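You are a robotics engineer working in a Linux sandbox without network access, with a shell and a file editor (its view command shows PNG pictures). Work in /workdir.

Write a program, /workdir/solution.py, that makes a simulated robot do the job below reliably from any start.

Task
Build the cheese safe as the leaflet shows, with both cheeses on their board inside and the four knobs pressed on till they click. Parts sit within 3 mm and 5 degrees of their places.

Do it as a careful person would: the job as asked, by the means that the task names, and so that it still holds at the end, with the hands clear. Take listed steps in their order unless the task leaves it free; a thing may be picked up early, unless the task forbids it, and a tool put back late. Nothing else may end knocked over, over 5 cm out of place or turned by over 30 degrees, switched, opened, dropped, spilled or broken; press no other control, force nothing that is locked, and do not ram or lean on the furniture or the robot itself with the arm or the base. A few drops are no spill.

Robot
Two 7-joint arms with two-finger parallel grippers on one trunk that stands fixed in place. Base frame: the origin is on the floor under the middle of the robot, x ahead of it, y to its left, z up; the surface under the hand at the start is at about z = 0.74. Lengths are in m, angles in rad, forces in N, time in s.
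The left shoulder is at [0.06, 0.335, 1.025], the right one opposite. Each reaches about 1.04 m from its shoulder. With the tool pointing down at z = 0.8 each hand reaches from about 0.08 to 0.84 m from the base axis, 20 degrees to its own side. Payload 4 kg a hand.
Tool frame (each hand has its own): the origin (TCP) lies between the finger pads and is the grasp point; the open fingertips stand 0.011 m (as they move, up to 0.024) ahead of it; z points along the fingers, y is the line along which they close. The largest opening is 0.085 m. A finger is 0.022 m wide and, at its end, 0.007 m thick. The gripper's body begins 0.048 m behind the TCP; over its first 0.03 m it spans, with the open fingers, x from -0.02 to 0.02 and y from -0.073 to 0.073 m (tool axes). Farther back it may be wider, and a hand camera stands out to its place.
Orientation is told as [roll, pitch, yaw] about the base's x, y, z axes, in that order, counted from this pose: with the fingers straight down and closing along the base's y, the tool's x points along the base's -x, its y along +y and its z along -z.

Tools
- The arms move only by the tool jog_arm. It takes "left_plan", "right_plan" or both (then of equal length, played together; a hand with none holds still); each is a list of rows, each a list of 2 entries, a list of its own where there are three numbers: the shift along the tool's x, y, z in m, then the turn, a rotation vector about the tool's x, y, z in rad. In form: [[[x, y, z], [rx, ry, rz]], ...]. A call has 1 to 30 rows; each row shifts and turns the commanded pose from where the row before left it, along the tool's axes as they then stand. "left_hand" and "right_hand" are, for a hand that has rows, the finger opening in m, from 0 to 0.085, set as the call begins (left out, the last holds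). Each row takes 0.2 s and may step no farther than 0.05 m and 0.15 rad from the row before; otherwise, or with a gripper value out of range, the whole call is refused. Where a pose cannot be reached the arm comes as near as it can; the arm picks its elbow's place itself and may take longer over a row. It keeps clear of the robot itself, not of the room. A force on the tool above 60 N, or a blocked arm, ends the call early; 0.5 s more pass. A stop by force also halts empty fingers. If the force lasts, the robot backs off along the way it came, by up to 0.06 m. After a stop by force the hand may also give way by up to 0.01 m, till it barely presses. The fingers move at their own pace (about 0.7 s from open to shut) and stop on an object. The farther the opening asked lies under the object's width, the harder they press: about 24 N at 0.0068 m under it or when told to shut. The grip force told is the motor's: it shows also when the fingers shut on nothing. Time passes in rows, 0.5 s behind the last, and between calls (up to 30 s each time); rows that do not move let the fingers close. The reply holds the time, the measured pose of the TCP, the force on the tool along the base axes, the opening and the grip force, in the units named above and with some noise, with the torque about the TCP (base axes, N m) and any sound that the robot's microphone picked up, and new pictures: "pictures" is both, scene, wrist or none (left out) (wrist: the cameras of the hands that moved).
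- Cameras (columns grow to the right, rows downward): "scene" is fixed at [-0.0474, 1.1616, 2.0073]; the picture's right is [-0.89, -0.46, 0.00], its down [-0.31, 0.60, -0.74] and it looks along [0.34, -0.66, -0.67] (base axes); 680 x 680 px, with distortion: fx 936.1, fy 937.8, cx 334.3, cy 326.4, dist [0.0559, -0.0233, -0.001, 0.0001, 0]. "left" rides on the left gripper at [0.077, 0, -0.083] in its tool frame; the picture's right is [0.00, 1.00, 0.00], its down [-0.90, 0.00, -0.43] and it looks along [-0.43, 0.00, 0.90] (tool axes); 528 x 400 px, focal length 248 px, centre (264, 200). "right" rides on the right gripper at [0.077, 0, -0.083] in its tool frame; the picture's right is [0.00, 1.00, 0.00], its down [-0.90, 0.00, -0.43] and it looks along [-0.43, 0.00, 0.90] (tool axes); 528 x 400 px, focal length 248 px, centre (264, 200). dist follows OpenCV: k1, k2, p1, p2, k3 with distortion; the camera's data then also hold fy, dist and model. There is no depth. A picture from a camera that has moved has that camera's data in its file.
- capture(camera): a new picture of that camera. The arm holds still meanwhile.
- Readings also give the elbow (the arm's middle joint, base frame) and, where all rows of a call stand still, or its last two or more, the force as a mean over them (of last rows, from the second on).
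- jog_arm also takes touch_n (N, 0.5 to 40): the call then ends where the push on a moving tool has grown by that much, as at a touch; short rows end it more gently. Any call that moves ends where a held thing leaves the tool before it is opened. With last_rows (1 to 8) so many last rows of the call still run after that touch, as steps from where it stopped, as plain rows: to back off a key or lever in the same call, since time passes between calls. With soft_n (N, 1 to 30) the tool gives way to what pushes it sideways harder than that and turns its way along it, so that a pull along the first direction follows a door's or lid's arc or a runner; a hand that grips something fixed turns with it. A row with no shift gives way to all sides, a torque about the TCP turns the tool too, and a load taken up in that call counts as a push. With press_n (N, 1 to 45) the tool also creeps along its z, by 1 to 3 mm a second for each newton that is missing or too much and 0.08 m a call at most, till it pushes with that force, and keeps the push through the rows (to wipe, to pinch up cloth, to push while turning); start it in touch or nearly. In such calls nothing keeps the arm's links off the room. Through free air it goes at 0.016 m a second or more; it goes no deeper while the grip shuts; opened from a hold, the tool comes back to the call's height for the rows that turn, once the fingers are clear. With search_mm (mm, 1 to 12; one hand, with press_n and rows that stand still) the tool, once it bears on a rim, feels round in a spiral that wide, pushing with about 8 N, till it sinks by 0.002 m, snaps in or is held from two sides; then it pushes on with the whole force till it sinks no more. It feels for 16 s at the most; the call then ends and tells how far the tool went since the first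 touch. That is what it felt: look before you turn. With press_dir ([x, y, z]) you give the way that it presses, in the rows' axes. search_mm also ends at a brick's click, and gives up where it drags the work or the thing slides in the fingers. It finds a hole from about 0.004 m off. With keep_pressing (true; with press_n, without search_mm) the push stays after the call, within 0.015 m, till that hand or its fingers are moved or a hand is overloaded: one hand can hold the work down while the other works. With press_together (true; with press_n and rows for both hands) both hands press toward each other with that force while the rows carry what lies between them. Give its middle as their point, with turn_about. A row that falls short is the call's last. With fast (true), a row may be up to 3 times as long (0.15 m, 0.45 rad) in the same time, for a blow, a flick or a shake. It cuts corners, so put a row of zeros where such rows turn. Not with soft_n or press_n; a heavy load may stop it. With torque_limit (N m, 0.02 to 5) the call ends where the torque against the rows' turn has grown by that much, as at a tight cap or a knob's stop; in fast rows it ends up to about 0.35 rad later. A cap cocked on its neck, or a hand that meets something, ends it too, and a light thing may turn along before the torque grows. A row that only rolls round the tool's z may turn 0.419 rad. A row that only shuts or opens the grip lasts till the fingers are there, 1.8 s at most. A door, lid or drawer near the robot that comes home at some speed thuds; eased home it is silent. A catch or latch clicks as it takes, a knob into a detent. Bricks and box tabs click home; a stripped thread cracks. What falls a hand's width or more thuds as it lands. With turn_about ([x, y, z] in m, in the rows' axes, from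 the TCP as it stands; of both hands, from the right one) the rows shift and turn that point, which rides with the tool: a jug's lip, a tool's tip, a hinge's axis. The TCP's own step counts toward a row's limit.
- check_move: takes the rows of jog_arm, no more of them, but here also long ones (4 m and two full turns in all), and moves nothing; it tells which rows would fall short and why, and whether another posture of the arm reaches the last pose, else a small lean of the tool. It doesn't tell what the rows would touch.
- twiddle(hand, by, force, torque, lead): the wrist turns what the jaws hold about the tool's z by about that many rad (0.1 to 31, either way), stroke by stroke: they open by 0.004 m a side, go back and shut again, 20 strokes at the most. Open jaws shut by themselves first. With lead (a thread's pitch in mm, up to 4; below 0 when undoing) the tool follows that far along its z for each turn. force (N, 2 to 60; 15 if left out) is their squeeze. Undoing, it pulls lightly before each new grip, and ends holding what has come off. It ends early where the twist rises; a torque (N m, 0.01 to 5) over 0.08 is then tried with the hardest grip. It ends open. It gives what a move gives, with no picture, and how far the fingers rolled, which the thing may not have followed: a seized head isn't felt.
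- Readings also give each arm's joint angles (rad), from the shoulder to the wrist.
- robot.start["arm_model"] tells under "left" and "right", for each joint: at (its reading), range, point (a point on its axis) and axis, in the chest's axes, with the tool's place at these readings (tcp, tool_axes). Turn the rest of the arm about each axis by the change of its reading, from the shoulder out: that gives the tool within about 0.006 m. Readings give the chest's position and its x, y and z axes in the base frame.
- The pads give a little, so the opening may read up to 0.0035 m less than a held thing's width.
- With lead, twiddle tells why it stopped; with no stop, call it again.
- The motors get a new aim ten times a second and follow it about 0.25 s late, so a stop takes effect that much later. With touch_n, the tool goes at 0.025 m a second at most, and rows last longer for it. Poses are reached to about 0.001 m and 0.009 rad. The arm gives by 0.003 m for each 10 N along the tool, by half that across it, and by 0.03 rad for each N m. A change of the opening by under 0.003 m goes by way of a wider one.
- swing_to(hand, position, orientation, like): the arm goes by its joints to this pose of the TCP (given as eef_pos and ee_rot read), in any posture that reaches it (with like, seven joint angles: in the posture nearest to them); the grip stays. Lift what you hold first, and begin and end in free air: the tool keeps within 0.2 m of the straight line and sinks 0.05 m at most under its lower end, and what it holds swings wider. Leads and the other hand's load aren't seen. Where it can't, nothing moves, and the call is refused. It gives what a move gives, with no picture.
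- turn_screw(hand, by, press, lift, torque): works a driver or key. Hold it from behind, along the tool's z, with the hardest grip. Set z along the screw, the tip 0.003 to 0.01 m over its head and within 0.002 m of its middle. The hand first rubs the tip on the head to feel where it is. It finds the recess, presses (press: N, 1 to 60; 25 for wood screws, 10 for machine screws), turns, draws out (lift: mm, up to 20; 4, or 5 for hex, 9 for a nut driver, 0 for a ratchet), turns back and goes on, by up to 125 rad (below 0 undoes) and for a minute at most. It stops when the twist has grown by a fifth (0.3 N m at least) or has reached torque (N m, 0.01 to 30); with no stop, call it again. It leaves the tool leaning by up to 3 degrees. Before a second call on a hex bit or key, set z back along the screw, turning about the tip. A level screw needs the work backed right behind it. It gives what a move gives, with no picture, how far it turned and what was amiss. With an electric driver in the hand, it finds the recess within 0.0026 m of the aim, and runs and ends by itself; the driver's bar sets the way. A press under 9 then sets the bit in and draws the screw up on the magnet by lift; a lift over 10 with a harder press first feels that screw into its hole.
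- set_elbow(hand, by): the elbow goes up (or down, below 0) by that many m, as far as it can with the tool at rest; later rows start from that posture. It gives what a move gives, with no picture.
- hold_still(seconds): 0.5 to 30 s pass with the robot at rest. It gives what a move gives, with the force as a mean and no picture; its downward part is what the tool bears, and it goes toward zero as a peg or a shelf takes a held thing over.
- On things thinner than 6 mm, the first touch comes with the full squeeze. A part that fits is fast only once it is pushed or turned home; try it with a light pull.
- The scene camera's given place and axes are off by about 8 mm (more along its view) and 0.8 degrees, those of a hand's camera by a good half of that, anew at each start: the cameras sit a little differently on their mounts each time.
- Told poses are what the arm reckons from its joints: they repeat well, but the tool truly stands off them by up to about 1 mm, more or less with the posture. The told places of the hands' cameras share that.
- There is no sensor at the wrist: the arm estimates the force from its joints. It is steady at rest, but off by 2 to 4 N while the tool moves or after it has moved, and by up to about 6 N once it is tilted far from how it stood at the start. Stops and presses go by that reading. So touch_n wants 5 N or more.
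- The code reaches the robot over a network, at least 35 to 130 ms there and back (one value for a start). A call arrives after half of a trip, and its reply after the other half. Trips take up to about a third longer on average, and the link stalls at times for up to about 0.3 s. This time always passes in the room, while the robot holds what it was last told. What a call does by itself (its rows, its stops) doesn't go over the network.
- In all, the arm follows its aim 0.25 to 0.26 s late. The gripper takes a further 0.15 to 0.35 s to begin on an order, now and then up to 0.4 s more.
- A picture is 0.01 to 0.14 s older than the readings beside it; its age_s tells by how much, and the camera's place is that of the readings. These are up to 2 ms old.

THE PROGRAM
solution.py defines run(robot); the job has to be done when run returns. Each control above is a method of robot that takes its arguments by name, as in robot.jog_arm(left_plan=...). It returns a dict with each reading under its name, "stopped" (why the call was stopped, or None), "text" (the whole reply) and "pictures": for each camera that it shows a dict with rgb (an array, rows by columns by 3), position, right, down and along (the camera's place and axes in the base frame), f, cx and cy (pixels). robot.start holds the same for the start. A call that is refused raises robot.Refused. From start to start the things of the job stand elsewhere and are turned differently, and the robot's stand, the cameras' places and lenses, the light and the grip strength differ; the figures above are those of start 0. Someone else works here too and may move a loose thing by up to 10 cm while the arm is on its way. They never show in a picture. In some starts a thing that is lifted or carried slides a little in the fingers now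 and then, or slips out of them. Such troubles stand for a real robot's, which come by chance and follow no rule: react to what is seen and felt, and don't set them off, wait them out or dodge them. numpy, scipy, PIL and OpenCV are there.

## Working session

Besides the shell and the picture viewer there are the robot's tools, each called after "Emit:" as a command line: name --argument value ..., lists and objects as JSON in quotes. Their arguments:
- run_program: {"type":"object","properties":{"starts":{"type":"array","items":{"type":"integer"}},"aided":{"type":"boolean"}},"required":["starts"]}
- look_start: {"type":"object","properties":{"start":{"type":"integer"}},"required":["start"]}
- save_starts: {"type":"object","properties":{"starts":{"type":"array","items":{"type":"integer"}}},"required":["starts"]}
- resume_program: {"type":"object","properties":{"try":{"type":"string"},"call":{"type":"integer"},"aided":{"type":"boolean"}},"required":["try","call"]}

Start 0 reads:
time: 0.0
left_eef_pos: [0.4374, 0.1411, 1.0589]
left_ee_rot: [0.002, 0.001, 0.0]
left_force: [0.0, 0.0, 0.0]
left_moment: [0.0, 0.0, 0.0]
left_width: 0.0853
left_finger_force: 0.0
left_joint angles: [-0.014, 0.346, -0.675, 1.475, 0.216, 1.398, 2.471]
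left_elbow: [0.1991, 0.3391, 1.4221]
right_eef_pos: [0.5017, -0.2094, 1.0588]
right_ee_rot: [0.0, -0.002, 0.0]
right_force: [0.0, 0.0, 0.0]
right_moment: [0.0, 0.0, 0.0]
right_width: 0.0853
right_finger_force: 0.0
right_joint angles: [-0.318, 0.527, -0.991, 1.353, 0.436, 1.489, 2.498]
right_elbow: [0.254, -0.403, 1.391]
chest position: [0.0, 0.0001, 1.0247]
chest axes: [[1.0, -0.0002, 0.0], [0.0002, 1.0, 0.0], [0.0, 0.0, 1.0]]
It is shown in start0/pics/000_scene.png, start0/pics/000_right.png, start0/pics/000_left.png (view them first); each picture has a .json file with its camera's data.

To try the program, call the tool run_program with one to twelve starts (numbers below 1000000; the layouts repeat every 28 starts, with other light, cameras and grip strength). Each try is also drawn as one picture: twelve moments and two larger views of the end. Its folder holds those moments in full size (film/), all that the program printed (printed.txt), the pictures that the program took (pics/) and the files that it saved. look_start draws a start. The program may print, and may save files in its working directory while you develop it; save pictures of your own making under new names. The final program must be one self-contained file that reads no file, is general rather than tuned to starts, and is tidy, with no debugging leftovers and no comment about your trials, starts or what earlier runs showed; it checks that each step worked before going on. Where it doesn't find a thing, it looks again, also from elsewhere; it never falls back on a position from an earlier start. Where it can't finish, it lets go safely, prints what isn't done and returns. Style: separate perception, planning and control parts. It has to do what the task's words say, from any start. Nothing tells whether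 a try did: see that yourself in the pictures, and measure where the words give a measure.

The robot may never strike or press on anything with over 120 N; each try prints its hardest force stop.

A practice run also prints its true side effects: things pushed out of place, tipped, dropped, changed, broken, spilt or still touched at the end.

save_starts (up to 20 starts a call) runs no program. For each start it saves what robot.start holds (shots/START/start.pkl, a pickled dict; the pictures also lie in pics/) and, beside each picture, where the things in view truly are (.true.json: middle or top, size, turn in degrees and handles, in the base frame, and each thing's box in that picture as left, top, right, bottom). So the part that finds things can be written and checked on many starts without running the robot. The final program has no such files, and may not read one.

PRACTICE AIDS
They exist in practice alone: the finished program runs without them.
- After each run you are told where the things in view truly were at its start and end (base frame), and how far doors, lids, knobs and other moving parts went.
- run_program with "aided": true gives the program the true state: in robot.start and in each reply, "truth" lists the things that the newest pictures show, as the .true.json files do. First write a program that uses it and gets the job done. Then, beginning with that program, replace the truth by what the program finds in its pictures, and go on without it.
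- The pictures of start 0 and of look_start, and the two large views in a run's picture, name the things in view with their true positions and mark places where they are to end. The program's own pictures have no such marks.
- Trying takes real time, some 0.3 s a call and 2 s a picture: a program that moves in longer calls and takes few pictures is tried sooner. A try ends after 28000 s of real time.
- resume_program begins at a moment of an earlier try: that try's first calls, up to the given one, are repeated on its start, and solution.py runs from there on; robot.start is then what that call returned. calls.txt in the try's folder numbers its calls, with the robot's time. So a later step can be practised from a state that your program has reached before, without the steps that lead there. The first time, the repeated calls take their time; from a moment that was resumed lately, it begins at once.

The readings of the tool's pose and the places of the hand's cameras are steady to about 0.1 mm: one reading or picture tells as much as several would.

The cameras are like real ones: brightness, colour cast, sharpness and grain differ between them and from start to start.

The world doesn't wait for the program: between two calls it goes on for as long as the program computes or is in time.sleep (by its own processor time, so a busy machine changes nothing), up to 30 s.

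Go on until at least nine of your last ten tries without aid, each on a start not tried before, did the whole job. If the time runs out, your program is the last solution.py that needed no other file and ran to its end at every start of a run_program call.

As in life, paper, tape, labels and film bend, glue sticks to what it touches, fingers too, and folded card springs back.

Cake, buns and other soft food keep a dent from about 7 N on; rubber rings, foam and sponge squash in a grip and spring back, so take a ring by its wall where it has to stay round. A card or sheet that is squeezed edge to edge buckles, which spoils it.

```bash
cd /workdir; ls -laR . | head -50; cat start0/pics/*.json; nproc; free -g; python3 -c "import numpy, scipy, cv2, PIL; print(numpy.__version__, scipy.__version__, cv2.__version__, PIL.__version__)"
```

```text
.:
total 16
drwxr-xr-x  4 agent agent 4096 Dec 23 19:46 .
drwxr-xr-x 22 root  root  4096 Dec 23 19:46 ..
drwxr-xr-x  2 agent agent 4096 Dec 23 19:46 pics
drwxr-xr-x  3 agent agent 4096 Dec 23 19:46 start0

./pics:
total 8
drwxr-xr-x 2 agent agent 4096 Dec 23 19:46 .
drwxr-xr-x 4 agent agent 4096 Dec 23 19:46 ..

./start0:
total 12
drwxr-xr-x 3 agent agent 4096 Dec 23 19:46 .
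drwxr-xr-x 4 agent agent 4096 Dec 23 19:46 ..
drwxr-xr-x 2 agent agent 4096 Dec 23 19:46 pics

./start0/pics:
total 1388
drwxr-xr-x 2 agent agent   4096 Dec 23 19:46 .
drwxr-xr-x 3 agent agent   4096 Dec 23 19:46 ..
-rw-r--r-- 1 agent agent    194 Jan  1  1970 000_left.json
-rw-r--r-- 1 agent agent 349518 Jan  1  1970 000_left.png
-rw-r--r-- 1 agent agent    195 Jan  1  1970 000_right.json
-rw-r--r-- 1 agent agent 329391 Jan  1  1970 000_right.png
-rw-r--r-- 1 agent agent    277 Jan  1  1970 000_scene.json
-rw-r--r-- 1 agent agent 714272 Jan  1  1970 000_scene.png
{"position": [0.3617, 0.1407, 1.1419], "right": [0.001, 1.0, 0.0006], "down": [0.9028, -0.0011, 0.4299], "along": [0.4299, 0.0001, -0.9028], "f": 247.6, "cx": 264.0, "cy": 200.0, "age_s": 0.034}{"position": [0.4248, -0.2094, 1.1416], "right": [0.0019, 1.0, 0.0006], "down": [0.9019, -0.0019, 0.432], "along": [0.432, -0.0003, -0.9019], "f": 247.6, "cx": 264.0, "cy": 200.0, "age_s": 0.029}{"position": [-0.0474, 1.1616, 2.0073], "right": [-0.8895, -0.457, 0.0], "down": [-0.3072, 0.5981, -0.7402], "along": [0.3383, -0.6584, -0.6724], "f": 936.1, "cx": 334.3, "cy": 326.4, "fy": 937.8, "dist": [0.0559, -0.0233, -0.001, 0.0001, 0], "model": "radial", "age_s": 0.101}2
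               total        used        free      shared  buff/cache   available
Mem:               3           0           3           0           0           3
Swap:              0           0           0
2.3.5 1.16.1 4.12.0 12.3.0
```

View /workdir/start0/pics/000_scene.png

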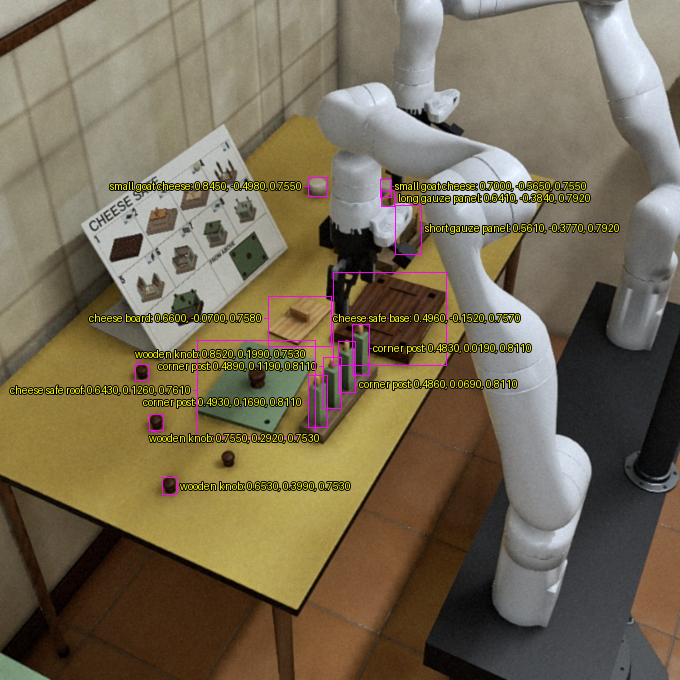

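View /workdir/start0/pics/000_right.png

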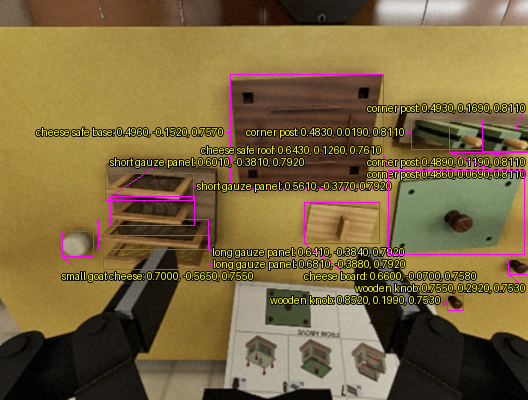

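View /workdir/start0/pics/000_left.png

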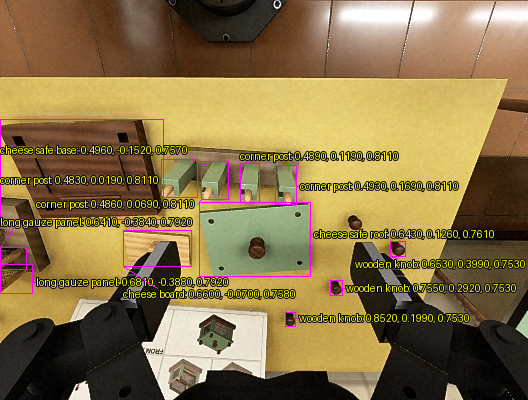

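Emit:
save_starts --starts '[0,1,2,3,4,5,6,7,8,9,10,11,12,13]'

```text
shots/0: start.pkl, pics/000_scene.true.json, pics/000_right.true.json, pics/000_left.true.json
shots/1: start.pkl, pics/000_scene.true.json, pics/000_right.true.json, pics/000_left.true.json
shots/2: start.pkl, pics/000_scene.true.json, pics/000_right.true.json, pics/000_left.true.json
shots/3: start.pkl, pics/000_scene.true.json, pics/000_right.true.json, pics/000_left.true.json
shots/4: start.pkl, pics/000_scene.true.json, pics/000_right.true.json, pics/000_left.true.json
shots/5: start.pkl, pics/000_scene.true.json, pics/000_right.true.json, pics/000_left.true.json
shots/6: start.pkl, pics/000_scene.true.json, pics/000_right.true.json, pics/000_left.true.json
shots/7: start.pkl, pics/000_scene.true.json, pics/000_right.true.json, pics/000_left.true.json
shots/8: start.pkl, pics/000_scene.true.json, pics/000_right.true.json, pics/000_left.true.json
shots/9: start.pkl, pics/000_scene.true.json, pics/000_right.true.json, pics/000_left.true.json
shots/10: start.pkl, pics/000_scene.true.json, pics/000_right.true.json, pics/000_left.true.json
shots/11: start.pkl, pics/000_scene.true.json, pics/000_right.true.json, pics/000_left.true.json
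shots/12: start.pkl, pics/000_scene.true.json, pics/000_right.true.json, pics/000_left.true.json
shots/13: start.pkl, pics/000_scene.true.json, pics/000_right.true.json, pics/000_left.true.json
```

Emit:
look_start --start 1

```text
time: 0.0
left_eef_pos: [0.4505, 0.0917, 1.0273]
left_ee_rot: [0.0, 0.0, 0.0]
left_force: [0.0, 0.0, 0.0]
left_moment: [0.0, 0.0, 0.0]
left_width: 0.0852
left_finger_force: 0.1
left_joint angles: [0.237, 0.415, -0.464, 1.442, 0.187, 1.33, 2.429]
left_elbow: [0.2241, 0.296, 1.4109]
right_eef_pos: [0.4943, -0.347, 1.0356]
right_ee_rot: [0.0, -0.002, 0.002]
right_force: [0.0, 0.0, 0.0]
right_moment: [0.0, 0.0, 0.0]
right_width: 0.0852
right_finger_force: 0.2
right_joint angles: [0.73, 0.497, 1.216, 1.539, -0.469, 1.431, -2.627]
right_elbow: [0.2199, -0.2, 1.392]
chest position: [-0.0001, 0.0001, 1.0248]
chest axes: [[1.0, -0.0002, 0.0], [0.0002, 1.0, 0.0], [0.0, 0.0, 1.0]]
pictures: runs/002_start1/pics/000_scene.png, runs/002_start1/pics/000_right.png, runs/002_start1/pics/000_left.png
```

Emit:
save_starts --starts '[14,15,16,17,18,19,20,21,22,23,24,25,26,27]'

```text
shots/14: start.pkl, pics/000_scene.true.json, pics/000_right.true.json, pics/000_left.true.json
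shots/15: start.pkl, pics/000_scene.true.json, pics/000_right.true.json, pics/000_left.true.json
shots/16: start.pkl, pics/000_scene.true.json, pics/000_right.true.json, pics/000_left.true.json
shots/17: start.pkl, pics/000_scene.true.json, pics/000_right.true.json, pics/000_left.true.json
shots/18: start.pkl, pics/000_scene.true.json, pics/000_right.true.json, pics/000_left.true.json
shots/19: start.pkl, pics/000_scene.true.json, pics/000_right.true.json, pics/000_left.true.json
shots/20: start.pkl, pics/000_scene.true.json, pics/000_right.true.json, pics/000_left.true.json
shots/21: start.pkl, pics/000_scene.true.json, pics/000_right.true.json, pics/000_left.true.json
shots/22: start.pkl, pics/000_scene.true.json, pics/000_right.true.json, pics/000_left.true.json
shots/23: start.pkl, pics/000_scene.true.json, pics/000_right.true.json, pics/000_left.true.json
shots/24: start.pkl, pics/000_scene.true.json, pics/000_right.true.json, pics/000_left.true.json
shots/25: start.pkl, pics/000_scene.true.json, pics/000_right.true.json, pics/000_left.true.json
shots/26: start.pkl, pics/000_scene.true.json, pics/000_right.true.json, pics/000_left.true.json
shots/27: start.pkl, pics/000_scene.true.json, pics/000_right.true.json, pics/000_left.true.json
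```

```bash
cd /workdir; ls shots/0 shots/0/pics; python3 -c "
import json,pickle
for c in ['scene','left','right']:
    d=json.load(open(f'shots/0/pics/000_{c}.true.json'))
    print(c, type(d))
    if isinstance(d,dict):
        for k,v in d.items():
            if isinstance(v,list):
                for x in v: print('  ',x)
            else: print(k,v)
    else:
        for x in d: print('  ',x)
s=pickle.load(open('shots/0/start.pkl','rb'))
for k,v in s.items():
    if k!='pictures': print(k,v)
"
```

```text
shots/0:
pics
start.pkl

shots/0/pics:
000_left.json
000_left.png
000_left.true.json
000_right.json
000_right.png
000_right.true.json
000_scene.json
000_scene.png
000_scene.true.json
scene <class 'dict'>
time_s 0.0
   {'name': 'cheese safe base', 'centre': [0.496, -0.152, 0.757], 'size': [0.206, 0.158, 0.034], 'yaw': -88.0, 'tilt': 0, 'foot_top_z': [0.74, 0.774], 'box': [333, 272, 446, 365]}
   {'name': 'corner post', 'centre': [0.493, 0.169, 0.811], 'size': [0.022, 0.022, 0.127], 'yaw': -94.0, 'tilt': 0, 'foot_top_z': [0.748, 0.875], 'box': [308, 375, 327, 427]}
   {'name': 'corner post', 'centre': [0.489, 0.119, 0.811], 'size': [0.022, 0.022, 0.127], 'yaw': -94.0, 'tilt': 0, 'foot_top_z': [0.748, 0.875], 'box': [323, 357, 341, 408]}
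   {'name': 'corner post', 'centre': [0.486, 0.069, 0.811], 'size': [0.022, 0.022, 0.127], 'yaw': -94.0, 'tilt': 0, 'foot_top_z': [0.748, 0.875], 'box': [338, 341, 355, 392]}
   {'name': 'corner post', 'centre': [0.483, 0.019, 0.811], 'size': [0.022, 0.022, 0.127], 'yaw': -94.0, 'tilt': 0, 'foot_top_z': [0.748, 0.875], 'box': [352, 324, 369, 375]}
   {'name': 'short gauze panel', 'centre': [0.561, -0.377, 0.792], 'size': [0.1, 0.006, 0.088], 'yaw': -95.0, 'tilt': 0, 'foot_top_z': [0.748, 0.836], 'box': [395, 205, 421, 254]}
   {'name': 'short gauze panel', 'centre': [0.601, -0.381, 0.792], 'size': [0.1, 0.006, 0.088], 'yaw': -95.0, 'tilt': 0, 'foot_top_z': [0.748, 0.836]}
   {'name': 'long gauze panel', 'centre': [0.641, -0.384, 0.792], 'size': [0.148, 0.006, 0.088], 'yaw': -95.0, 'tilt': 0, 'foot_top_z': [0.748, 0.836], 'box': [381, 190, 394, 206]}
   {'name': 'long gauze panel', 'centre': [0.681, -0.388, 0.792], 'size': [0.148, 0.006, 0.088], 'yaw': -95.0, 'tilt': 0, 'foot_top_z': [0.748, 0.836]}
   {'name': 'cheese board', 'centre': [0.66, -0.07, 0.758], 'size': [0.124, 0.072, 0.036], 'yaw': 85.0, 'tilt': 0, 'foot_top_z': [0.74, 0.776], 'box': [268, 296, 331, 346]}
   {'name': 'small goat cheese', 'centre': [0.845, -0.498, 0.755], 'size': [0.045, 0.045, 0.03], 'yaw': 128.0, 'tilt': 0, 'foot_top_z': [0.74, 0.77], 'box': [308, 177, 327, 196]}
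   {'name': 'small goat cheese', 'centre': [0.7, -0.565, 0.755], 'size': [0.045, 0.045, 0.03], 'yaw': 81.0, 'tilt': 0, 'foot_top_z': [0.74, 0.77], 'box': [380, 179, 391, 197]}
   {'name': 'cheese safe roof', 'centre': [0.643, 0.126, 0.761], 'size': [0.2, 0.15, 0.042], 'yaw': -85.0, 'tilt': 0, 'foot_top_z': [0.74, 0.782], 'box': [197, 340, 315, 436]}
   {'name': 'wooden knob', 'centre': [0.852, 0.199, 0.753], 'size': [0.023, 0.023, 0.026], 'yaw': -37.0, 'tilt': 0, 'foot_top_z': [0.74, 0.766], 'box': [135, 364, 148, 380]}
   {'name': 'wooden knob', 'centre': [0.755, 0.292, 0.753], 'size': [0.023, 0.023, 0.026], 'yaw': 162.0, 'tilt': 0, 'foot_top_z': [0.74, 0.766], 'box': [149, 414, 163, 430]}
   {'name': 'wooden knob', 'centre': [0.653, 0.399, 0.753], 'size': [0.023, 0.023, 0.026], 'yaw': -153.0, 'tilt': 0, 'foot_top_z': [0.74, 0.766], 'box': [162, 477, 176, 494]}
left <class 'dict'>
time_s 0.0
   {'name': 'cheese safe base', 'centre': [0.496, -0.152, 0.757], 'size': [0.206, 0.158, 0.034], 'yaw': -88.0, 'tilt': 0, 'foot_top_z': [0.74, 0.774], 'box': [0, 119, 163, 219]}
   {'name': 'corner post', 'centre': [0.493, 0.169, 0.811], 'size': [0.022, 0.022, 0.127], 'yaw': -94.0, 'tilt': 0, 'foot_top_z': [0.748, 0.875], 'box': [275, 165, 296, 204]}
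   {'name': 'corner post', 'centre': [0.489, 0.119, 0.811], 'size': [0.022, 0.022, 0.127], 'yaw': -94.0, 'tilt': 0, 'foot_top_z': [0.748, 0.875], 'box': [240, 163, 259, 202]}
   {'name': 'corner post', 'centre': [0.486, 0.069, 0.811], 'size': [0.022, 0.022, 0.127], 'yaw': -94.0, 'tilt': 0, 'foot_top_z': [0.748, 0.875], 'box': [201, 161, 228, 199]}
   {'name': 'corner post', 'centre': [0.483, 0.019, 0.811], 'size': [0.022, 0.022, 0.127], 'yaw': -94.0, 'tilt': 0, 'foot_top_z': [0.748, 0.875], 'box': [161, 159, 197, 197]}
   {'name': 'short gauze panel', 'centre': [0.561, -0.377, 0.792], 'size': [0.1, 0.006, 0.088], 'yaw': -95.0, 'tilt': 0, 'foot_top_z': [0.748, 0.836]}
   {'name': 'short gauze panel', 'centre': [0.601, -0.381, 0.792], 'size': [0.1, 0.006, 0.088], 'yaw': -95.0, 'tilt': 0, 'foot_top_z': [0.748, 0.836]}
   {'name': 'long gauze panel', 'centre': [0.641, -0.384, 0.792], 'size': [0.148, 0.006, 0.088], 'yaw': -95.0, 'tilt': 0, 'foot_top_z': [0.748, 0.836], 'box': [0, 247, 26, 269]}
   {'name': 'long gauze panel', 'centre': [0.681, -0.388, 0.792], 'size': [0.148, 0.006, 0.088], 'yaw': -95.0, 'tilt': 0, 'foot_top_z': [0.748, 0.836], 'box': [0, 264, 32, 293]}
   {'name': 'cheese board', 'centre': [0.66, -0.07, 0.758], 'size': [0.124, 0.072, 0.036], 'yaw': 85.0, 'tilt': 0, 'foot_top_z': [0.74, 0.776], 'box': [123, 230, 191, 266]}
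   {'name': 'small goat cheese', 'centre': [0.845, -0.498, 0.755], 'size': [0.045, 0.045, 0.03], 'yaw': 128.0, 'tilt': 0, 'foot_top_z': [0.74, 0.77]}
   {'name': 'small goat cheese', 'centre': [0.7, -0.565, 0.755], 'size': [0.045, 0.045, 0.03], 'yaw': 81.0, 'tilt': 0, 'foot_top_z': [0.74, 0.77]}
   {'name': 'cheese safe roof', 'centre': [0.643, 0.126, 0.761], 'size': [0.2, 0.15, 0.042], 'yaw': -85.0, 'tilt': 0, 'foot_top_z': [0.74, 0.782], 'box': [199, 202, 310, 276]}
   {'name': 'wooden knob', 'centre': [0.852, 0.199, 0.753], 'size': [0.023, 0.023, 0.026], 'yaw': -37.0, 'tilt': 0, 'foot_top_z': [0.74, 0.766], 'box': [285, 312, 295, 326]}
   {'name': 'wooden knob', 'centre': [0.755, 0.292, 0.753], 'size': [0.023, 0.023, 0.026], 'yaw': 162.0, 'tilt': 0, 'foot_top_z': [0.74, 0.766], 'box': [330, 280, 342, 295]}
   {'name': 'wooden knob', 'centre': [0.653, 0.399, 0.753], 'size': [0.023, 0.023, 0.026], 'yaw': -153.0, 'tilt': 0, 'foot_top_z': [0.74, 0.766], 'box': [390, 241, 405, 256]}
right <class 'dict'>
time_s 0.0
   {'name': 'cheese safe base', 'centre': [0.496, -0.152, 0.757], 'size': [0.206, 0.158, 0.034], 'yaw': -88.0, 'tilt': 0, 'foot_top_z': [0.74, 0.774], 'box': [230, 74, 383, 188]}
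   {'name': 'corner post', 'centre': [0.493, 0.169, 0.811], 'size': [0.022, 0.022, 0.127], 'yaw': -94.0, 'tilt': 0, 'foot_top_z': [0.748, 0.875], 'box': [516, 125, 528, 129]}
   {'name': 'corner post', 'centre': [0.489, 0.119, 0.811], 'size': [0.022, 0.022, 0.127], 'yaw': -94.0, 'tilt': 0, 'foot_top_z': [0.748, 0.875], 'box': [482, 123, 528, 151]}
   {'name': 'corner post', 'centre': [0.486, 0.069, 0.811], 'size': [0.022, 0.022, 0.127], 'yaw': -94.0, 'tilt': 0, 'foot_top_z': [0.748, 0.875], 'box': [449, 121, 528, 152]}
   {'name': 'corner post', 'centre': [0.483, 0.019, 0.811], 'size': [0.022, 0.022, 0.127], 'yaw': -94.0, 'tilt': 0, 'foot_top_z': [0.748, 0.875], 'box': [411, 119, 482, 149]}
   {'name': 'short gauze panel', 'centre': [0.561, -0.377, 0.792], 'size': [0.1, 0.006, 0.088], 'yaw': -95.0, 'tilt': 0, 'foot_top_z': [0.748, 0.836], 'box': [105, 173, 193, 200]}
   {'name': 'short gauze panel', 'centre': [0.601, -0.381, 0.792], 'size': [0.1, 0.006, 0.088], 'yaw': -95.0, 'tilt': 0, 'foot_top_z': [0.748, 0.836], 'box': [110, 196, 194, 225]}
   {'name': 'long gauze panel', 'centre': [0.641, -0.384, 0.792], 'size': [0.148, 0.006, 0.088], 'yaw': -95.0, 'tilt': 0, 'foot_top_z': [0.748, 0.836], 'box': [98, 219, 208, 249]}
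   {'name': 'long gauze panel', 'centre': [0.681, -0.388, 0.792], 'size': [0.148, 0.006, 0.088], 'yaw': -95.0, 'tilt': 0, 'foot_top_z': [0.748, 0.836], 'box': [103, 235, 209, 269]}
   {'name': 'cheese board', 'centre': [0.66, -0.07, 0.758], 'size': [0.124, 0.072, 0.036], 'yaw': 85.0, 'tilt': 0, 'foot_top_z': [0.74, 0.776], 'box': [304, 202, 379, 243]}
   {'name': 'small goat cheese', 'centre': [0.845, -0.498, 0.755], 'size': [0.045, 0.045, 0.03], 'yaw': 128.0, 'tilt': 0, 'foot_top_z': [0.74, 0.77]}
   {'name': 'small goat cheese', 'centre': [0.7, -0.565, 0.755], 'size': [0.045, 0.045, 0.03], 'yaw': 81.0, 'tilt': 0, 'foot_top_z': [0.74, 0.77], 'box': [62, 231, 93, 256]}
   {'name': 'cheese safe roof', 'centre': [0.643, 0.126, 0.761], 'size': [0.2, 0.15, 0.042], 'yaw': -85.0, 'tilt': 0, 'foot_top_z': [0.74, 0.782], 'box': [388, 170, 524, 254]}
   {'name': 'wooden knob', 'centre': [0.852, 0.199, 0.753], 'size': [0.023, 0.023, 0.026], 'yaw': -37.0, 'tilt': 0, 'foot_top_z': [0.74, 0.766], 'box': [447, 295, 463, 310]}
   {'name': 'wooden knob', 'centre': [0.755, 0.292, 0.753], 'size': [0.023, 0.023, 0.026], 'yaw': 162.0, 'tilt': 0, 'foot_top_z': [0.74, 0.766], 'box': [508, 259, 528, 274]}
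   {'name': 'wooden knob', 'centre': [0.653, 0.399, 0.753], 'size': [0.023, 0.023, 0.026], 'yaw': -153.0, 'tilt': 0, 'foot_top_z': [0.74, 0.766]}
stopped None
text time: 0.0
left_eef_pos: [0.4374, 0.1411, 1.0589]
left_ee_rot: [0.002, 0.001, 0.0]
left_force: [0.0, 0.0, 0.0]
left_moment: [0.0, 0.0, 0.0]
left_width: 0.0853
left_finger_force: 0.0
left_joint angles: [-0.014, 0.346, -0.675, 1.475, 0.216, 1.398, 2.471]
left_elbow: [0.1991, 0.3391, 1.4221]
right_eef_pos: [0.5017, -0.2094, 1.0588]
right_ee_rot: [0.0, -0.002, 0.0]
right_force: [0.0, 0.0, 0.0]
right_moment: [0.0, 0.0, 0.0]
right_width: 0.0853
right_finger_force: 0.0
right_joint angles: [-0.318, 0.527, -0.991, 1.353, 0.436, 1.489, 2.498]
right_elbow: [0.254, -0.403, 1.391]
chest position: [0.0, 0.0001, 1.0247]
chest axes: [[1.0, -0.0002, 0.0], [0.0002, 1.0, 0.0], [0.0, 0.0, 1.0]]
time 0.0
left_eef_pos [0.4374, 0.1411, 1.0589]
left_ee_rot [0.002, 0.001, 0.0]
left_force [0.0, 0.0, 0.0]
left_moment [0.0, 0.0, 0.0]
left_width 0.0853
left_finger_force 0.0
left_joint angles [-0.014, 0.346, -0.675, 1.475, 0.216, 1.398, 2.471]
left_elbow [0.1991, 0.3391, 1.4221]
right_eef_pos [0.5017, -0.2094, 1.0588]
right_ee_rot [0.0, -0.002, 0.0]
right_force [0.0, 0.0, 0.0]
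right_moment [0.0, 0.0, 0.0]
right_width 0.0853
right_finger_force 0.0
right_joint angles [-0.318, 0.527, -0.991, 1.353, 0.436, 1.489, 2.498]
right_elbow [0.254, -0.403, 1.391]
chest position [0.0, 0.0001, 1.0247]
chest axes [[1.0, -0.0002, 0.0], [0.0002, 1.0, 0.0], [0.0, 0.0, 1.0]]
arm_model {'left': {'at': [-0.01326, 0.34645, -0.67474, 1.47515, 0.21729, 1.39714, 2.47069], 'range': [[-3.05433, 3.05433], [-2.19911, 2.19911], [-3.05433, 3.05433], [0.03491, 2.53073], [-3.05433, 3.05433], [-2.04204, 2.04204], [-3.05433, 3.05433]], 'point': [[0.06, 0.33, -0.1284], [0.0599, 0.3354, 0.0], [0.1313, 0.3427, 0.1979], [0.199, 0.3386, 0.3971], [0.3562, 0.2061, 0.3622], [0.4378, 0.1411, 0.3437], [0.4375, 0.1412, 0.1763]], 'axis': [[0.0, 0.0, -1.0], [-0.0132, 0.9999, 0.0], [0.3395, 0.0045, 0.9406], [0.5773, 0.7885, -0.2121], [0.7717, -0.6117, -0.1741], [0.6213, 0.7836, 0.0002], [-0.001, 0.001, -1.0]], 'slides': [False, False, False, False, False, False, False], 'tcp': [0.4374, 0.1413, 0.0342], 'tool_axes': [[-1.0, -0.0006, 0.001], [-0.0006, 1.0, 0.001], [-0.001, 0.001, -1.0]]}, 'right': {'at': [-0.31748, 0.52744, -0.99205, 1.35246, 0.43686, 1.48807, 2.49739], 'range': [[-3.05433, 3.05433], [-2.19911, 2.19911], [-3.05433, 3.05433], [0.03491, 2.53073], [-3.05433, 3.05433], [-2.04204, 2.04204], [-3.05433, 3.05433]], 'point': [[0.06, -0.33, -0.1284], [0.0583, -0.3351, 0.0], [0.1569, -0.3742, 0.1818], [0.2543, -0.4025, 0.3663], [0.4171, -0.2731, 0.3519], [0.5014, -0.2096, 0.3433], [0.5015, -0.2094, 0.1758]], 'axis': [[0.0, 0.0, 1.0], [0.3122, 0.95, 0.0], [-0.4782, 0.1572, -0.8641], [-0.5164, 0.7454, 0.4214], [-0.7971, -0.5983, 0.0816], [-0.6003, 0.7997, -0.0003], [-0.001, -0.0004, 1.0]], 'slides': [False, False, False, False, False, False, False], 'tcp': [0.5016, -0.2093, 0.0338], 'tool_axes':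 [[-1.0, 0.0003, -0.001], [0.0003, 1.0, 0.0004], [0.001, 0.0004, -1.0]]}}
```

View /workdir/runs/002_start1/pics/000_scene.png

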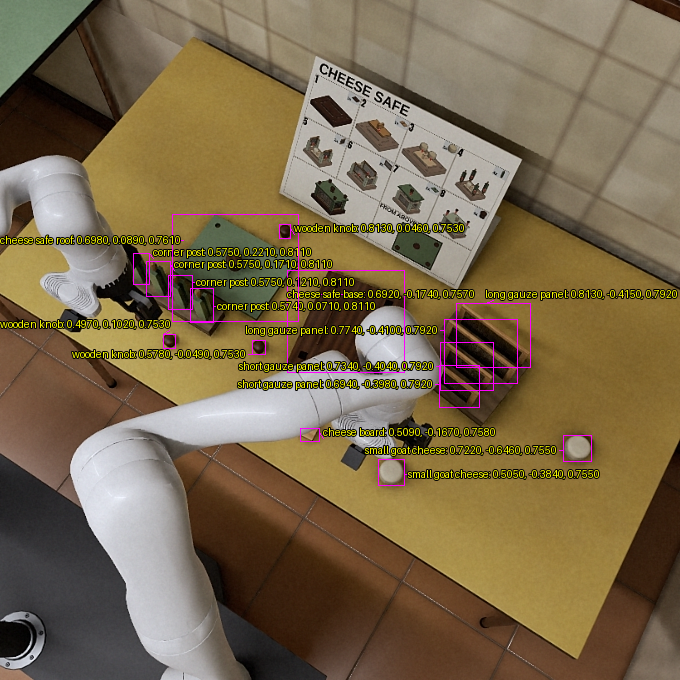

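```bash
cd /workdir; mkdir -p dev; cat > dev/layouts.py <<'E'
import json,pickle,numpy as np,cv2
def truth(s):
    out={}
    for c in ['scene','left','right']:
        d=json.load(open(f'/workdir/shots/{s}/pics/000_{c}.true.json'))
        for k,v in d.items():
            if isinstance(v,list):
                for x in v: out[(x['name'],tuple(x['centre']))]=x
    return list(out.values())
if __name__=='__main__':
    for s in range(28):
        T=truth(s)
        st=pickle.load(open(f'shots/{s}/start.pkl','rb'))
        print('start',s,'L',st['left_eef_pos'],'R',st['right_eef_pos'],'chest',st['chest position'], 'cam',st['pictures']['scene']['position'])
        names=sorted(set(t['name'] for t in T))
        for n in names:
            print('   ',n,[ (t['centre'][0],t['centre'][1],t['yaw']) for t in T if t['name']==n], set(tuple(t['size']) for t in T if t['name']==n), set(tuple(t['foot_top_z']) for t in T if t['name']==n))
E
python3 dev/layouts.py | head -110
python3 - <<'E'
import cv2,numpy as np
for k in range(0,28,6):
    ims=[cv2.imread(f'/workdir/shots/{s}/pics/000_scene.png') for s in range(k,min(k+6,28))]
    while len(ims)<6: ims.append(ims[0]*0)
    cv2.imwrite(f'/workdir/dev/sheet{k}.png',np.vstack([np.hstack(ims[:3]),np.hstack(ims[3:])]))
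E
```

```text
start 0 L [0.4374, 0.1411, 1.0589] R [0.5017, -0.2094, 1.0588] chest [0.0, 0.0001, 1.0247] cam [-0.0474  1.1616  2.0073]
    cheese board [(0.66, -0.07, 85.0)] {(0.124, 0.072, 0.036)} {(0.74, 0.776)}
    cheese safe base [(0.496, -0.152, -88.0)] {(0.206, 0.158, 0.034)} {(0.74, 0.774)}
    cheese safe roof [(0.643, 0.126, -85.0)] {(0.2, 0.15, 0.042)} {(0.74, 0.782)}
    corner post [(0.493, 0.169, -94.0), (0.489, 0.119, -94.0), (0.486, 0.069, -94.0), (0.483, 0.019, -94.0)] {(0.022, 0.022, 0.127)} {(0.748, 0.875)}
    long gauze panel [(0.641, -0.384, -95.0), (0.681, -0.388, -95.0)] {(0.148, 0.006, 0.088)} {(0.748, 0.836)}
    short gauze panel [(0.561, -0.377, -95.0), (0.601, -0.381, -95.0)] {(0.1, 0.006, 0.088)} {(0.748, 0.836)}
    small goat cheese [(0.845, -0.498, 128.0), (0.7, -0.565, 81.0)] {(0.045, 0.045, 0.03)} {(0.74, 0.77)}
    wooden knob [(0.852, 0.199, -37.0), (0.755, 0.292, 162.0), (0.653, 0.399, -153.0)] {(0.023, 0.023, 0.026)} {(0.74, 0.766)}
start 1 L [0.4505, 0.0917, 1.0273] R [0.4943, -0.347, 1.0356] chest [-0.0001, 0.0001, 1.0248] cam [ 0.2004 -0.4399  2.1599]
    cheese board [(0.509, -0.167, 95.0)] {(0.124, 0.072, 0.036)} {(0.74, 0.776)}
    cheese safe base [(0.692, -0.174, 10.0)] {(0.206, 0.158, 0.034)} {(0.74, 0.774)}
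    cheese safe roof [(0.698, 0.089, -89.0)] {(0.2, 0.15, 0.042)} {(0.74, 0.782)}
    corner post [(0.575, 0.221, -90.0), (0.575, 0.171, -90.0), (0.575, 0.121, -90.0), (0.574, 0.071, -90.0)] {(0.022, 0.022, 0.127)} {(0.748, 0.875)}
    long gauze panel [(0.774, -0.41, -98.0), (0.813, -0.415, -98.0)] {(0.148, 0.006, 0.088)} {(0.748, 0.836)}
    short gauze panel [(0.694, -0.398, -98.0), (0.734, -0.404, -98.0)] {(0.1, 0.006, 0.088)} {(0.748, 0.836)}
    small goat cheese [(0.722, -0.646, 20.0), (0.505, -0.384, -161.0)] {(0.045, 0.045, 0.03)} {(0.74, 0.77)}
    wooden knob [(0.578, -0.049, 71.0), (0.813, 0.046, -4.0), (0.497, 0.102, 6.0)] {(0.023, 0.023, 0.026)} {(0.74, 0.766)}
start 2 L [0.5338, 0.1022, 0.9938] R [0.5331, -0.451, 0.9884] chest [-0.0, -0.0002, 1.0248] cam [ 0.3099 -0.2693  1.8575]
    cheese board [(0.479, -0.502, -44.0)] {(0.124, 0.072, 0.036)} {(0.74, 0.776)}
    cheese safe base [(0.612, -0.201, -149.0)] {(0.206, 0.158, 0.034)} {(0.74, 0.774)}
    cheese safe roof [(0.719, 0.06, -81.0)] {(0.2, 0.15, 0.042)} {(0.74, 0.782)}
    corner post [(0.509, 0.12, -96.0), (0.503, 0.071, -96.0), (0.498, 0.021, -96.0), (0.493, -0.029, -96.0)] {(0.022, 0.022, 0.127)} {(0.748, 0.875)}
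    long gauze panel [(0.675, -0.437, -89.0), (0.715, -0.437, -89.0)] {(0.148, 0.006, 0.088)} {(0.748, 0.836)}
    short gauze panel [(0.595, -0.438, -89.0), (0.635, -0.437, -89.0)] {(0.1, 0.006, 0.088)} {(0.748, 0.836)}
    small goat cheese [(0.648, -0.64, 114.0), (0.455, -0.37, 135.0)] {(0.045, 0.045, 0.03)} {(0.74, 0.77)}
    wooden knob [(0.409, 0.039, 75.0), (0.673, 0.203, 47.0), (0.867, 0.132, -115.0)] {(0.023, 0.023, 0.026)} {(0.74, 0.766)}
start 3 L [0.4485, 0.1019, 1.0727] R [0.4613, -0.2874, 1.0512] chest [-0.0001, 0.0, 1.0247] cam [0.0728 0.6287 2.0315]
    cheese board [(0.427, -0.319, 152.0)] {(0.124, 0.072, 0.036)} {(0.74, 0.776)}
    cheese safe base [(0.617, -0.151, -87.0)] {(0.206, 0.158, 0.034)} {(0.74, 0.774)}
    cheese safe roof [(0.632, 0.138, -78.0)] {(0.2, 0.15, 0.042)} {(0.74, 0.782)}
    corner post [(0.444, 0.149, -76.0), (0.456, 0.1, -76.0), (0.468, 0.052, -76.0), (0.48, 0.003, -76.0)] {(0.022, 0.022, 0.127)} {(0.748, 0.875)}
    long gauze panel [(0.62, -0.368, -93.0), (0.659, -0.37, -93.0)] {(0.148, 0.006, 0.088)} {(0.748, 0.836)}
    short gauze panel [(0.54, -0.364, -93.0), (0.58, -0.366, -93.0)] {(0.1, 0.006, 0.088)} {(0.748, 0.836)}
    small goat cheese [(0.556, -0.559, 3.0), (0.771, -0.558, -121.0)] {(0.045, 0.045, 0.03)} {(0.74, 0.77)}
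    wooden knob [(0.452, 0.292, 76.0), (0.471, 0.211, -70.0), (0.636, 0.363, -140.0)] {(0.023, 0.023, 0.026)} {(0.74, 0.766)}
start 4 L [0.4757, 0.2636, 1.0676] R [0.433, -0.1551, 1.0767] chest [0.0, 0.0, 1.0245] cam [ 0.208  -0.2398  2.2482]
    cheese board [(0.478, -0.283, -138.0)] {(0.124, 0.072, 0.036)} {(0.74, 0.776)}
    cheese safe base [(0.493, -0.034, 5.0)] {(0.206, 0.158, 0.034)} {(0.74, 0.774)}
    cheese safe roof [(0.637, 0.251, -91.0)] {(0.2, 0.15, 0.042)} {(0.74, 0.782)}
    corner post [(0.494, 0.304, -115.0), (0.473, 0.259, -115.0), (0.452, 0.214, -115.0), (0.431, 0.168, -115.0)] {(0.022, 0.022, 0.127)} {(0.748, 0.875)}
    long gauze panel [(0.678, -0.231, -79.0), (0.717, -0.224, -79.0)] {(0.148, 0.006, 0.088)} {(0.748, 0.836)}
    short gauze panel [(0.599, -0.247, -79.0), (0.638, -0.239, -79.0)] {(0.1, 0.006, 0.088)} {(0.748, 0.836)}
    small goat cheese [(0.617, -0.5, -75.0), (0.614, -0.383, 4.0)] {(0.045, 0.045, 0.03)} {(0.74, 0.77)}
    wooden knob [(0.773, 0.468, -56.0), (0.423, 0.392, 165.0), (0.787, 0.37, 156.0)] {(0.023, 0.023, 0.026)} {(0.74, 0.766)}
start 5 L [0.535, 0.0952, 0.9894] R [0.4817, -0.4017, 1.0264] chest [-0.0002, 0.0001, 1.0248] cam [-0.0926  1.3468  1.8649]
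    cheese board [(0.632, -0.543, -139.0)] {(0.124, 0.072, 0.036)} {(0.74, 0.776)}
    cheese safe base [(0.442, -0.137, -179.0)] {(0.206, 0.158, 0.034)} {(0.74, 0.774)}
    cheese safe roof [(0.586, 0.191, -84.0)] {(0.2, 0.15, 0.042)} {(0.74, 0.782)}
    corner post [(0.428, 0.241, -84.0), (0.434, 0.191, -84.0), (0.439, 0.141, -84.0), (0.444, 0.092, -84.0)] {(0.022, 0.022, 0.127)} {(0.748, 0.875)}
    long gauze panel [(0.597, -0.341, -77.0), (0.636, -0.332, -77.0)] {(0.148, 0.006, 0.088)} {(0.748, 0.836)}
    short gauze panel [(0.519, -0.359, -77.0), (0.558, -0.35, -77.0)] {(0.1, 0.006, 0.088)} {(0.748, 0.836)}
    small goat cheese [(0.386, -0.541, -28.0), (0.738, -0.42, -28.0)] {(0.045, 0.045, 0.03)} {(0.74, 0.77)}
    wooden knob [(0.507, 0.356, 40.0), (0.613, 0.343, 143.0), (0.528, 0.036, -59.0)] {(0.023, 0.023, 0.026)} {(0.74, 0.766)}
start 6 L [0.5317, 0.112, 1.0079] R [0.4805, -0.2532, 1.0349] chest [0.0001, -0.0, 1.0248] cam [ 0.1352 -0.2968  2.1778]
    cheese board [(0.475, -0.372, -126.0)] {(0.124, 0.072, 0.036)} {(0.74, 0.776)}
    cheese safe base [(0.582, -0.146, 83.0)] {(0.206, 0.158, 0.034)} {(0.74, 0.774)}
    cheese safe roof [(0.656, 0.199, 102.0)] {(0.2, 0.15, 0.042)} {(0.74, 0.782)}
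    corner post [(0.517, 0.218, -95.0), (0.512, 0.168, -95.0), (0.508, 0.119, -95.0), (0.503, 0.069, -95.0)] {(0.022, 0.022, 0.127)} {(0.748, 0.875)}
    long gauze panel [(0.682, -0.371, -90.0), (0.722, -0.371, -90.0)] {(0.148, 0.006, 0.088)} {(0.748, 0.836)}
    short gauze panel [(0.602, -0.371, -90.0), (0.642, -0.371, -90.0)] {(0.1, 0.006, 0.088)} {(0.748, 0.836)}
    small goat cheese [(0.613, -0.597, 148.0), (0.828, -0.538, -100.0)] {(0.045, 0.045, 0.03)} {(0.74, 0.77)}
    wooden knob [(0.792, 0.111, 47.0), (0.917, 0.113, 70.0), (0.693, 0.362, 74.0)] {(0.023, 0.023, 0.026)} {(0.74, 0.766)}
start 7 L [0.4475, 0.1062, 1.0806] R [0.4277, -0.3356, 1.0627] chest [-0.0, -0.0001, 1.0247] cam [ 0.1129 -0.87    2.0675]
    cheese board [(0.441, -0.237, -79.0)] {(0.124, 0.072, 0.036)} {(0.74, 0.776)}
    cheese safe base [(0.652, -0.229, -177.0)] {(0.206, 0.158, 0.034)} {(0.74, 0.774)}
    cheese safe roof [(0.713, 0.091, 2.0)] {(0.2, 0.15, 0.042)} {(0.74, 0.782)}
    corner post [(0.504, 0.1, -118.0), (0.481, 0.056, -118.0), (0.457, 0.012, -118.0), (0.434, -0.032, -118.0)] {(0.022, 0.022, 0.127)} {(0.748, 0.875)}
    long gauze panel [(0.631, -0.471, -109.0), (0.668, -0.484, -109.0)] {(0.148, 0.006, 0.088)} {(0.748, 0.836)}
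    short gauze panel [(0.555, -0.444, -109.0), (0.593, -0.458, -109.0)] {(0.1, 0.006, 0.088)} {(0.748, 0.836)}
    small goat cheese [(0.754, -0.67, 119.0), (0.451, -0.355, 173.0)] {(0.045, 0.045, 0.03)} {(0.74, 0.77)}
    wooden knob [(0.726, 0.314, -168.0), (0.566, 0.314, 45.0), (0.518, 0.203, 56.0)] {(0.023, 0.023, 0.026)} {(0.74, 0.766)}
start 8 L [0.4419, 0.1276, 1.0908] R [0.4637, -0.2833, 1.0262] chest [-0.0002, -0.0002, 1.025] cam [0.0703 1.0414 1.2831]
    cheese board [(0.495, -0.381, -49.0)] {(0.124, 0.072, 0.036)} {(0.74, 0.776)}
    cheese safe base [(0.673, -0.156, -91.0)] {(0.206, 0.158, 0.034)} {(0.74, 0.774)}
    cheese safe roof [(0.699, 0.084, 86.0)] {(0.2, 0.15, 0.042)} {(0.74, 0.782)}
    corner post [(0.525, 0.181, -105.0), (0.513, 0.133, -105.0), (0.5, 0.085, -105.0), (0.487, 0.036, -105.0)] {(0.022, 0.022, 0.127)} {(0.748, 0.875)}
    long gauze panel [(0.683, -0.399, -82.0), (0.723, -0.394, -82.0)] {(0.148, 0.006, 0.088)} {(0.748, 0.836)}
    short gauze panel [(0.604, -0.41, -82.0), (0.644, -0.405, -82.0)] {(0.1, 0.006, 0.088)} {(0.748, 0.836)}
    small goat cheese [(0.503, -0.559, -130.0), (0.76, -0.574, -43.0)] {(0.045, 0.045, 0.03)} {(0.74, 0.77)}
    wooden knob [(0.618, 0.243, -179.0), (0.815, 0.19, -3.0), (0.744, 0.318, 67.0)] {(0.023, 0.023, 0.026)} {(0.74, 0.766)}
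start 9 L [0.5173, 0.1679, 1.0283] R [0.4534, -0.2989, 1.0596] chest [-0.0001, 0.0001, 1.0248] cam [ 0.183  -0.0352  1.9064]
    cheese board [(0.448, -0.36, -170.0)] {(0.124, 0.072, 0.036)} {(0.74, 0.776)}
    cheese safe base [(0.611, -0.113, 84.0)] {(0.206, 0.158, 0.034)} {(0.74, 0.774)}
    cheese safe roof [(0.626, 0.111, 167.0)] {(0.2, 0.15, 0.042)} {(0.74, 0.782)}
    corner post [(0.431, 0.241, -86.0), (0.434, 0.191, -86.0), (0.438, 0.141, -86.0), (0.442, 0.091, -86.0)] {(0.022, 0.022, 0.127)} {(0.748, 0.875)}
    long gauze panel [(0.67, -0.335, -90.0), (0.71, -0.335, -90.0)] {(0.148, 0.006, 0.088)} {(0.748, 0.836)}
    short gauze panel [(0.59, -0.335, -90.0), (0.63, -0.335, -90.0)] {(0.1, 0.006, 0.088)} {(0.748, 0.836)}
    small goat cheese [(0.789, -0.523, -105.0), (0.621, -0.499, 13.0)] {(0.045, 0.045, 0.03)} {(0.74, 0.77)}
    wooden knob [(0.699, 0.291, 115.0), (0.666, 0.353, -111.0), (0.49, 0.339, 56.0)] {(0.023, 0.023, 0.026)} {(0.74, 0.766)}
start 10 L [0.4526, 0.0826, 1.0304] R [0.4713, -0.2712, 1.0219] chest [0.0001, -0.0001, 1.0248] cam [0.0622 1.0691 1.3023]
    cheese board [(0.43, -0.531, -106.0)] {(0.124, 0.072, 0.036)} {(0.74, 0.776)}
    cheese safe base [(0.574, -0.156, 150.0)] {(0.206, 0.158, 0.034)} {(0.74, 0.774)}
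    cheese safe roof [(0.627, 0.101, -88.0)] {(0.2, 0.15, 0.042)} {(0.74, 0.782)}
    corner post [(0.494, 0.197, -89.0), (0.495, 0.147, -89.0), (0.496, 0.097, -89.0), (0.497, 0.047, -89.0)] {(0.022, 0.022, 0.127)} {(0.748, 0.875)}
    long gauze panel [(0.701, -0.423, -84.0), (0.741, -0.419, -84.0)] {(0.148, 0.006, 0.088)} {(0.748, 0.836)}
    short gauze panel [(0.621, -0.432, -84.0), (0.661, -0.428, -84.0)] {(0.1, 0.006, 0.088)} {(0.748, 0.836)}
    small goat cheese [(0.456, -0.358, 23.0), (0.573, -0.689, -91.0)] {(0.045, 0.045, 0.03)} {(0.74, 0.77)}
    wooden knob [(0.8, 0.23, -143.0), (0.797, 0.158, 178.0), (0.814, 0.288, 29.0)] {(0.023, 0.023, 0.026)} {(0.74, 0.766)}
start 11 L [0.4448, 0.1162, 1.0781] R [0.4693, -0.2744, 1.0396] chest [0.0, 0.0, 1.0248] cam [ 0.1154 -0.0033  1.772 ]
    cheese board [(0.399, -0.243, -64.0)] {(0.124, 0.072, 0.036)} {(0.74, 0.776)}
    cheese safe base [(0.476, -0.045, 179.0)] {(0.206, 0.158, 0.034)} {(0.74, 0.774)}
    cheese safe roof [(0.594, 0.198, -90.0)] {(0.2, 0.15, 0.042)} {(0.74, 0.782)}
    corner post [(0.459, 0.238, -97.0), (0.454, 0.188, -97.0), (0.448, 0.138, -97.0), (0.442, 0.089, -97.0)] {(0.022, 0.022, 0.127)} {(0.748, 0.875)}
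    long gauze panel [(0.662, -0.338, -87.0), (0.702, -0.336, -87.0)] {(0.148, 0.006, 0.088)} {(0.748, 0.836)}
    short gauze panel [(0.582, -0.343, -87.0), (0.622, -0.341, -87.0)] {(0.1, 0.006, 0.088)} {(0.748, 0.836)}
    small goat cheese [(0.511, -0.21, -125.0), (0.457, -0.412, -75.0)] {(0.045, 0.045, 0.03)} {(0.74, 0.77)}
    wooden knob [(0.55, 0.406, 145.0), (0.381, 0.089, -78.0), (0.752, 0.156, -63.0)] {(0.023, 0.023, 0.026)} {(0.74, 0.766)}
start 12 L [0.4515, 0.0868, 1.0609] R [0.5065, -0.3786, 0.9948] chest [-0.0001, -0.0001, 1.0248] cam [ 0.1685 -0.862   1.4031]
    cheese board [(0.462, -0.343, -6.0)] {(0.124, 0.072, 0.036)} {(0.74, 0.776)}Traceback (most recent call last):
  File "/workdir/dev/layouts.py", line 17, in <module>
    print('   ',n,[ (t['centre'][0],t['centre'][1],t['yaw']) for t in T if t['name']==n], set(tuple(t['size']) for t in T if t['name']==n), set(tuple(t['foot_top_z']) for t in T if t['name']==n))
    ~~~~~^^^^^^^^^^^^^^^^^^^^^^^^^^^^^^^^^^^^^^^^^^^^^^^^^^^^^^^^^^^^^^^^^^^^^^^^^^^^^^^^^^^^^^^^^^^^^^^^^^^^^^^^^^^^^^^^^^^^^^^^^^^^^^^^^^^^^^^^^^^^^^^^^^^^^^^^^^^^^^^^^^^^^^^^^^^^^^^^^^^^^^^^^^
BrokenPipeError: [Errno 32] Broken pipe
```

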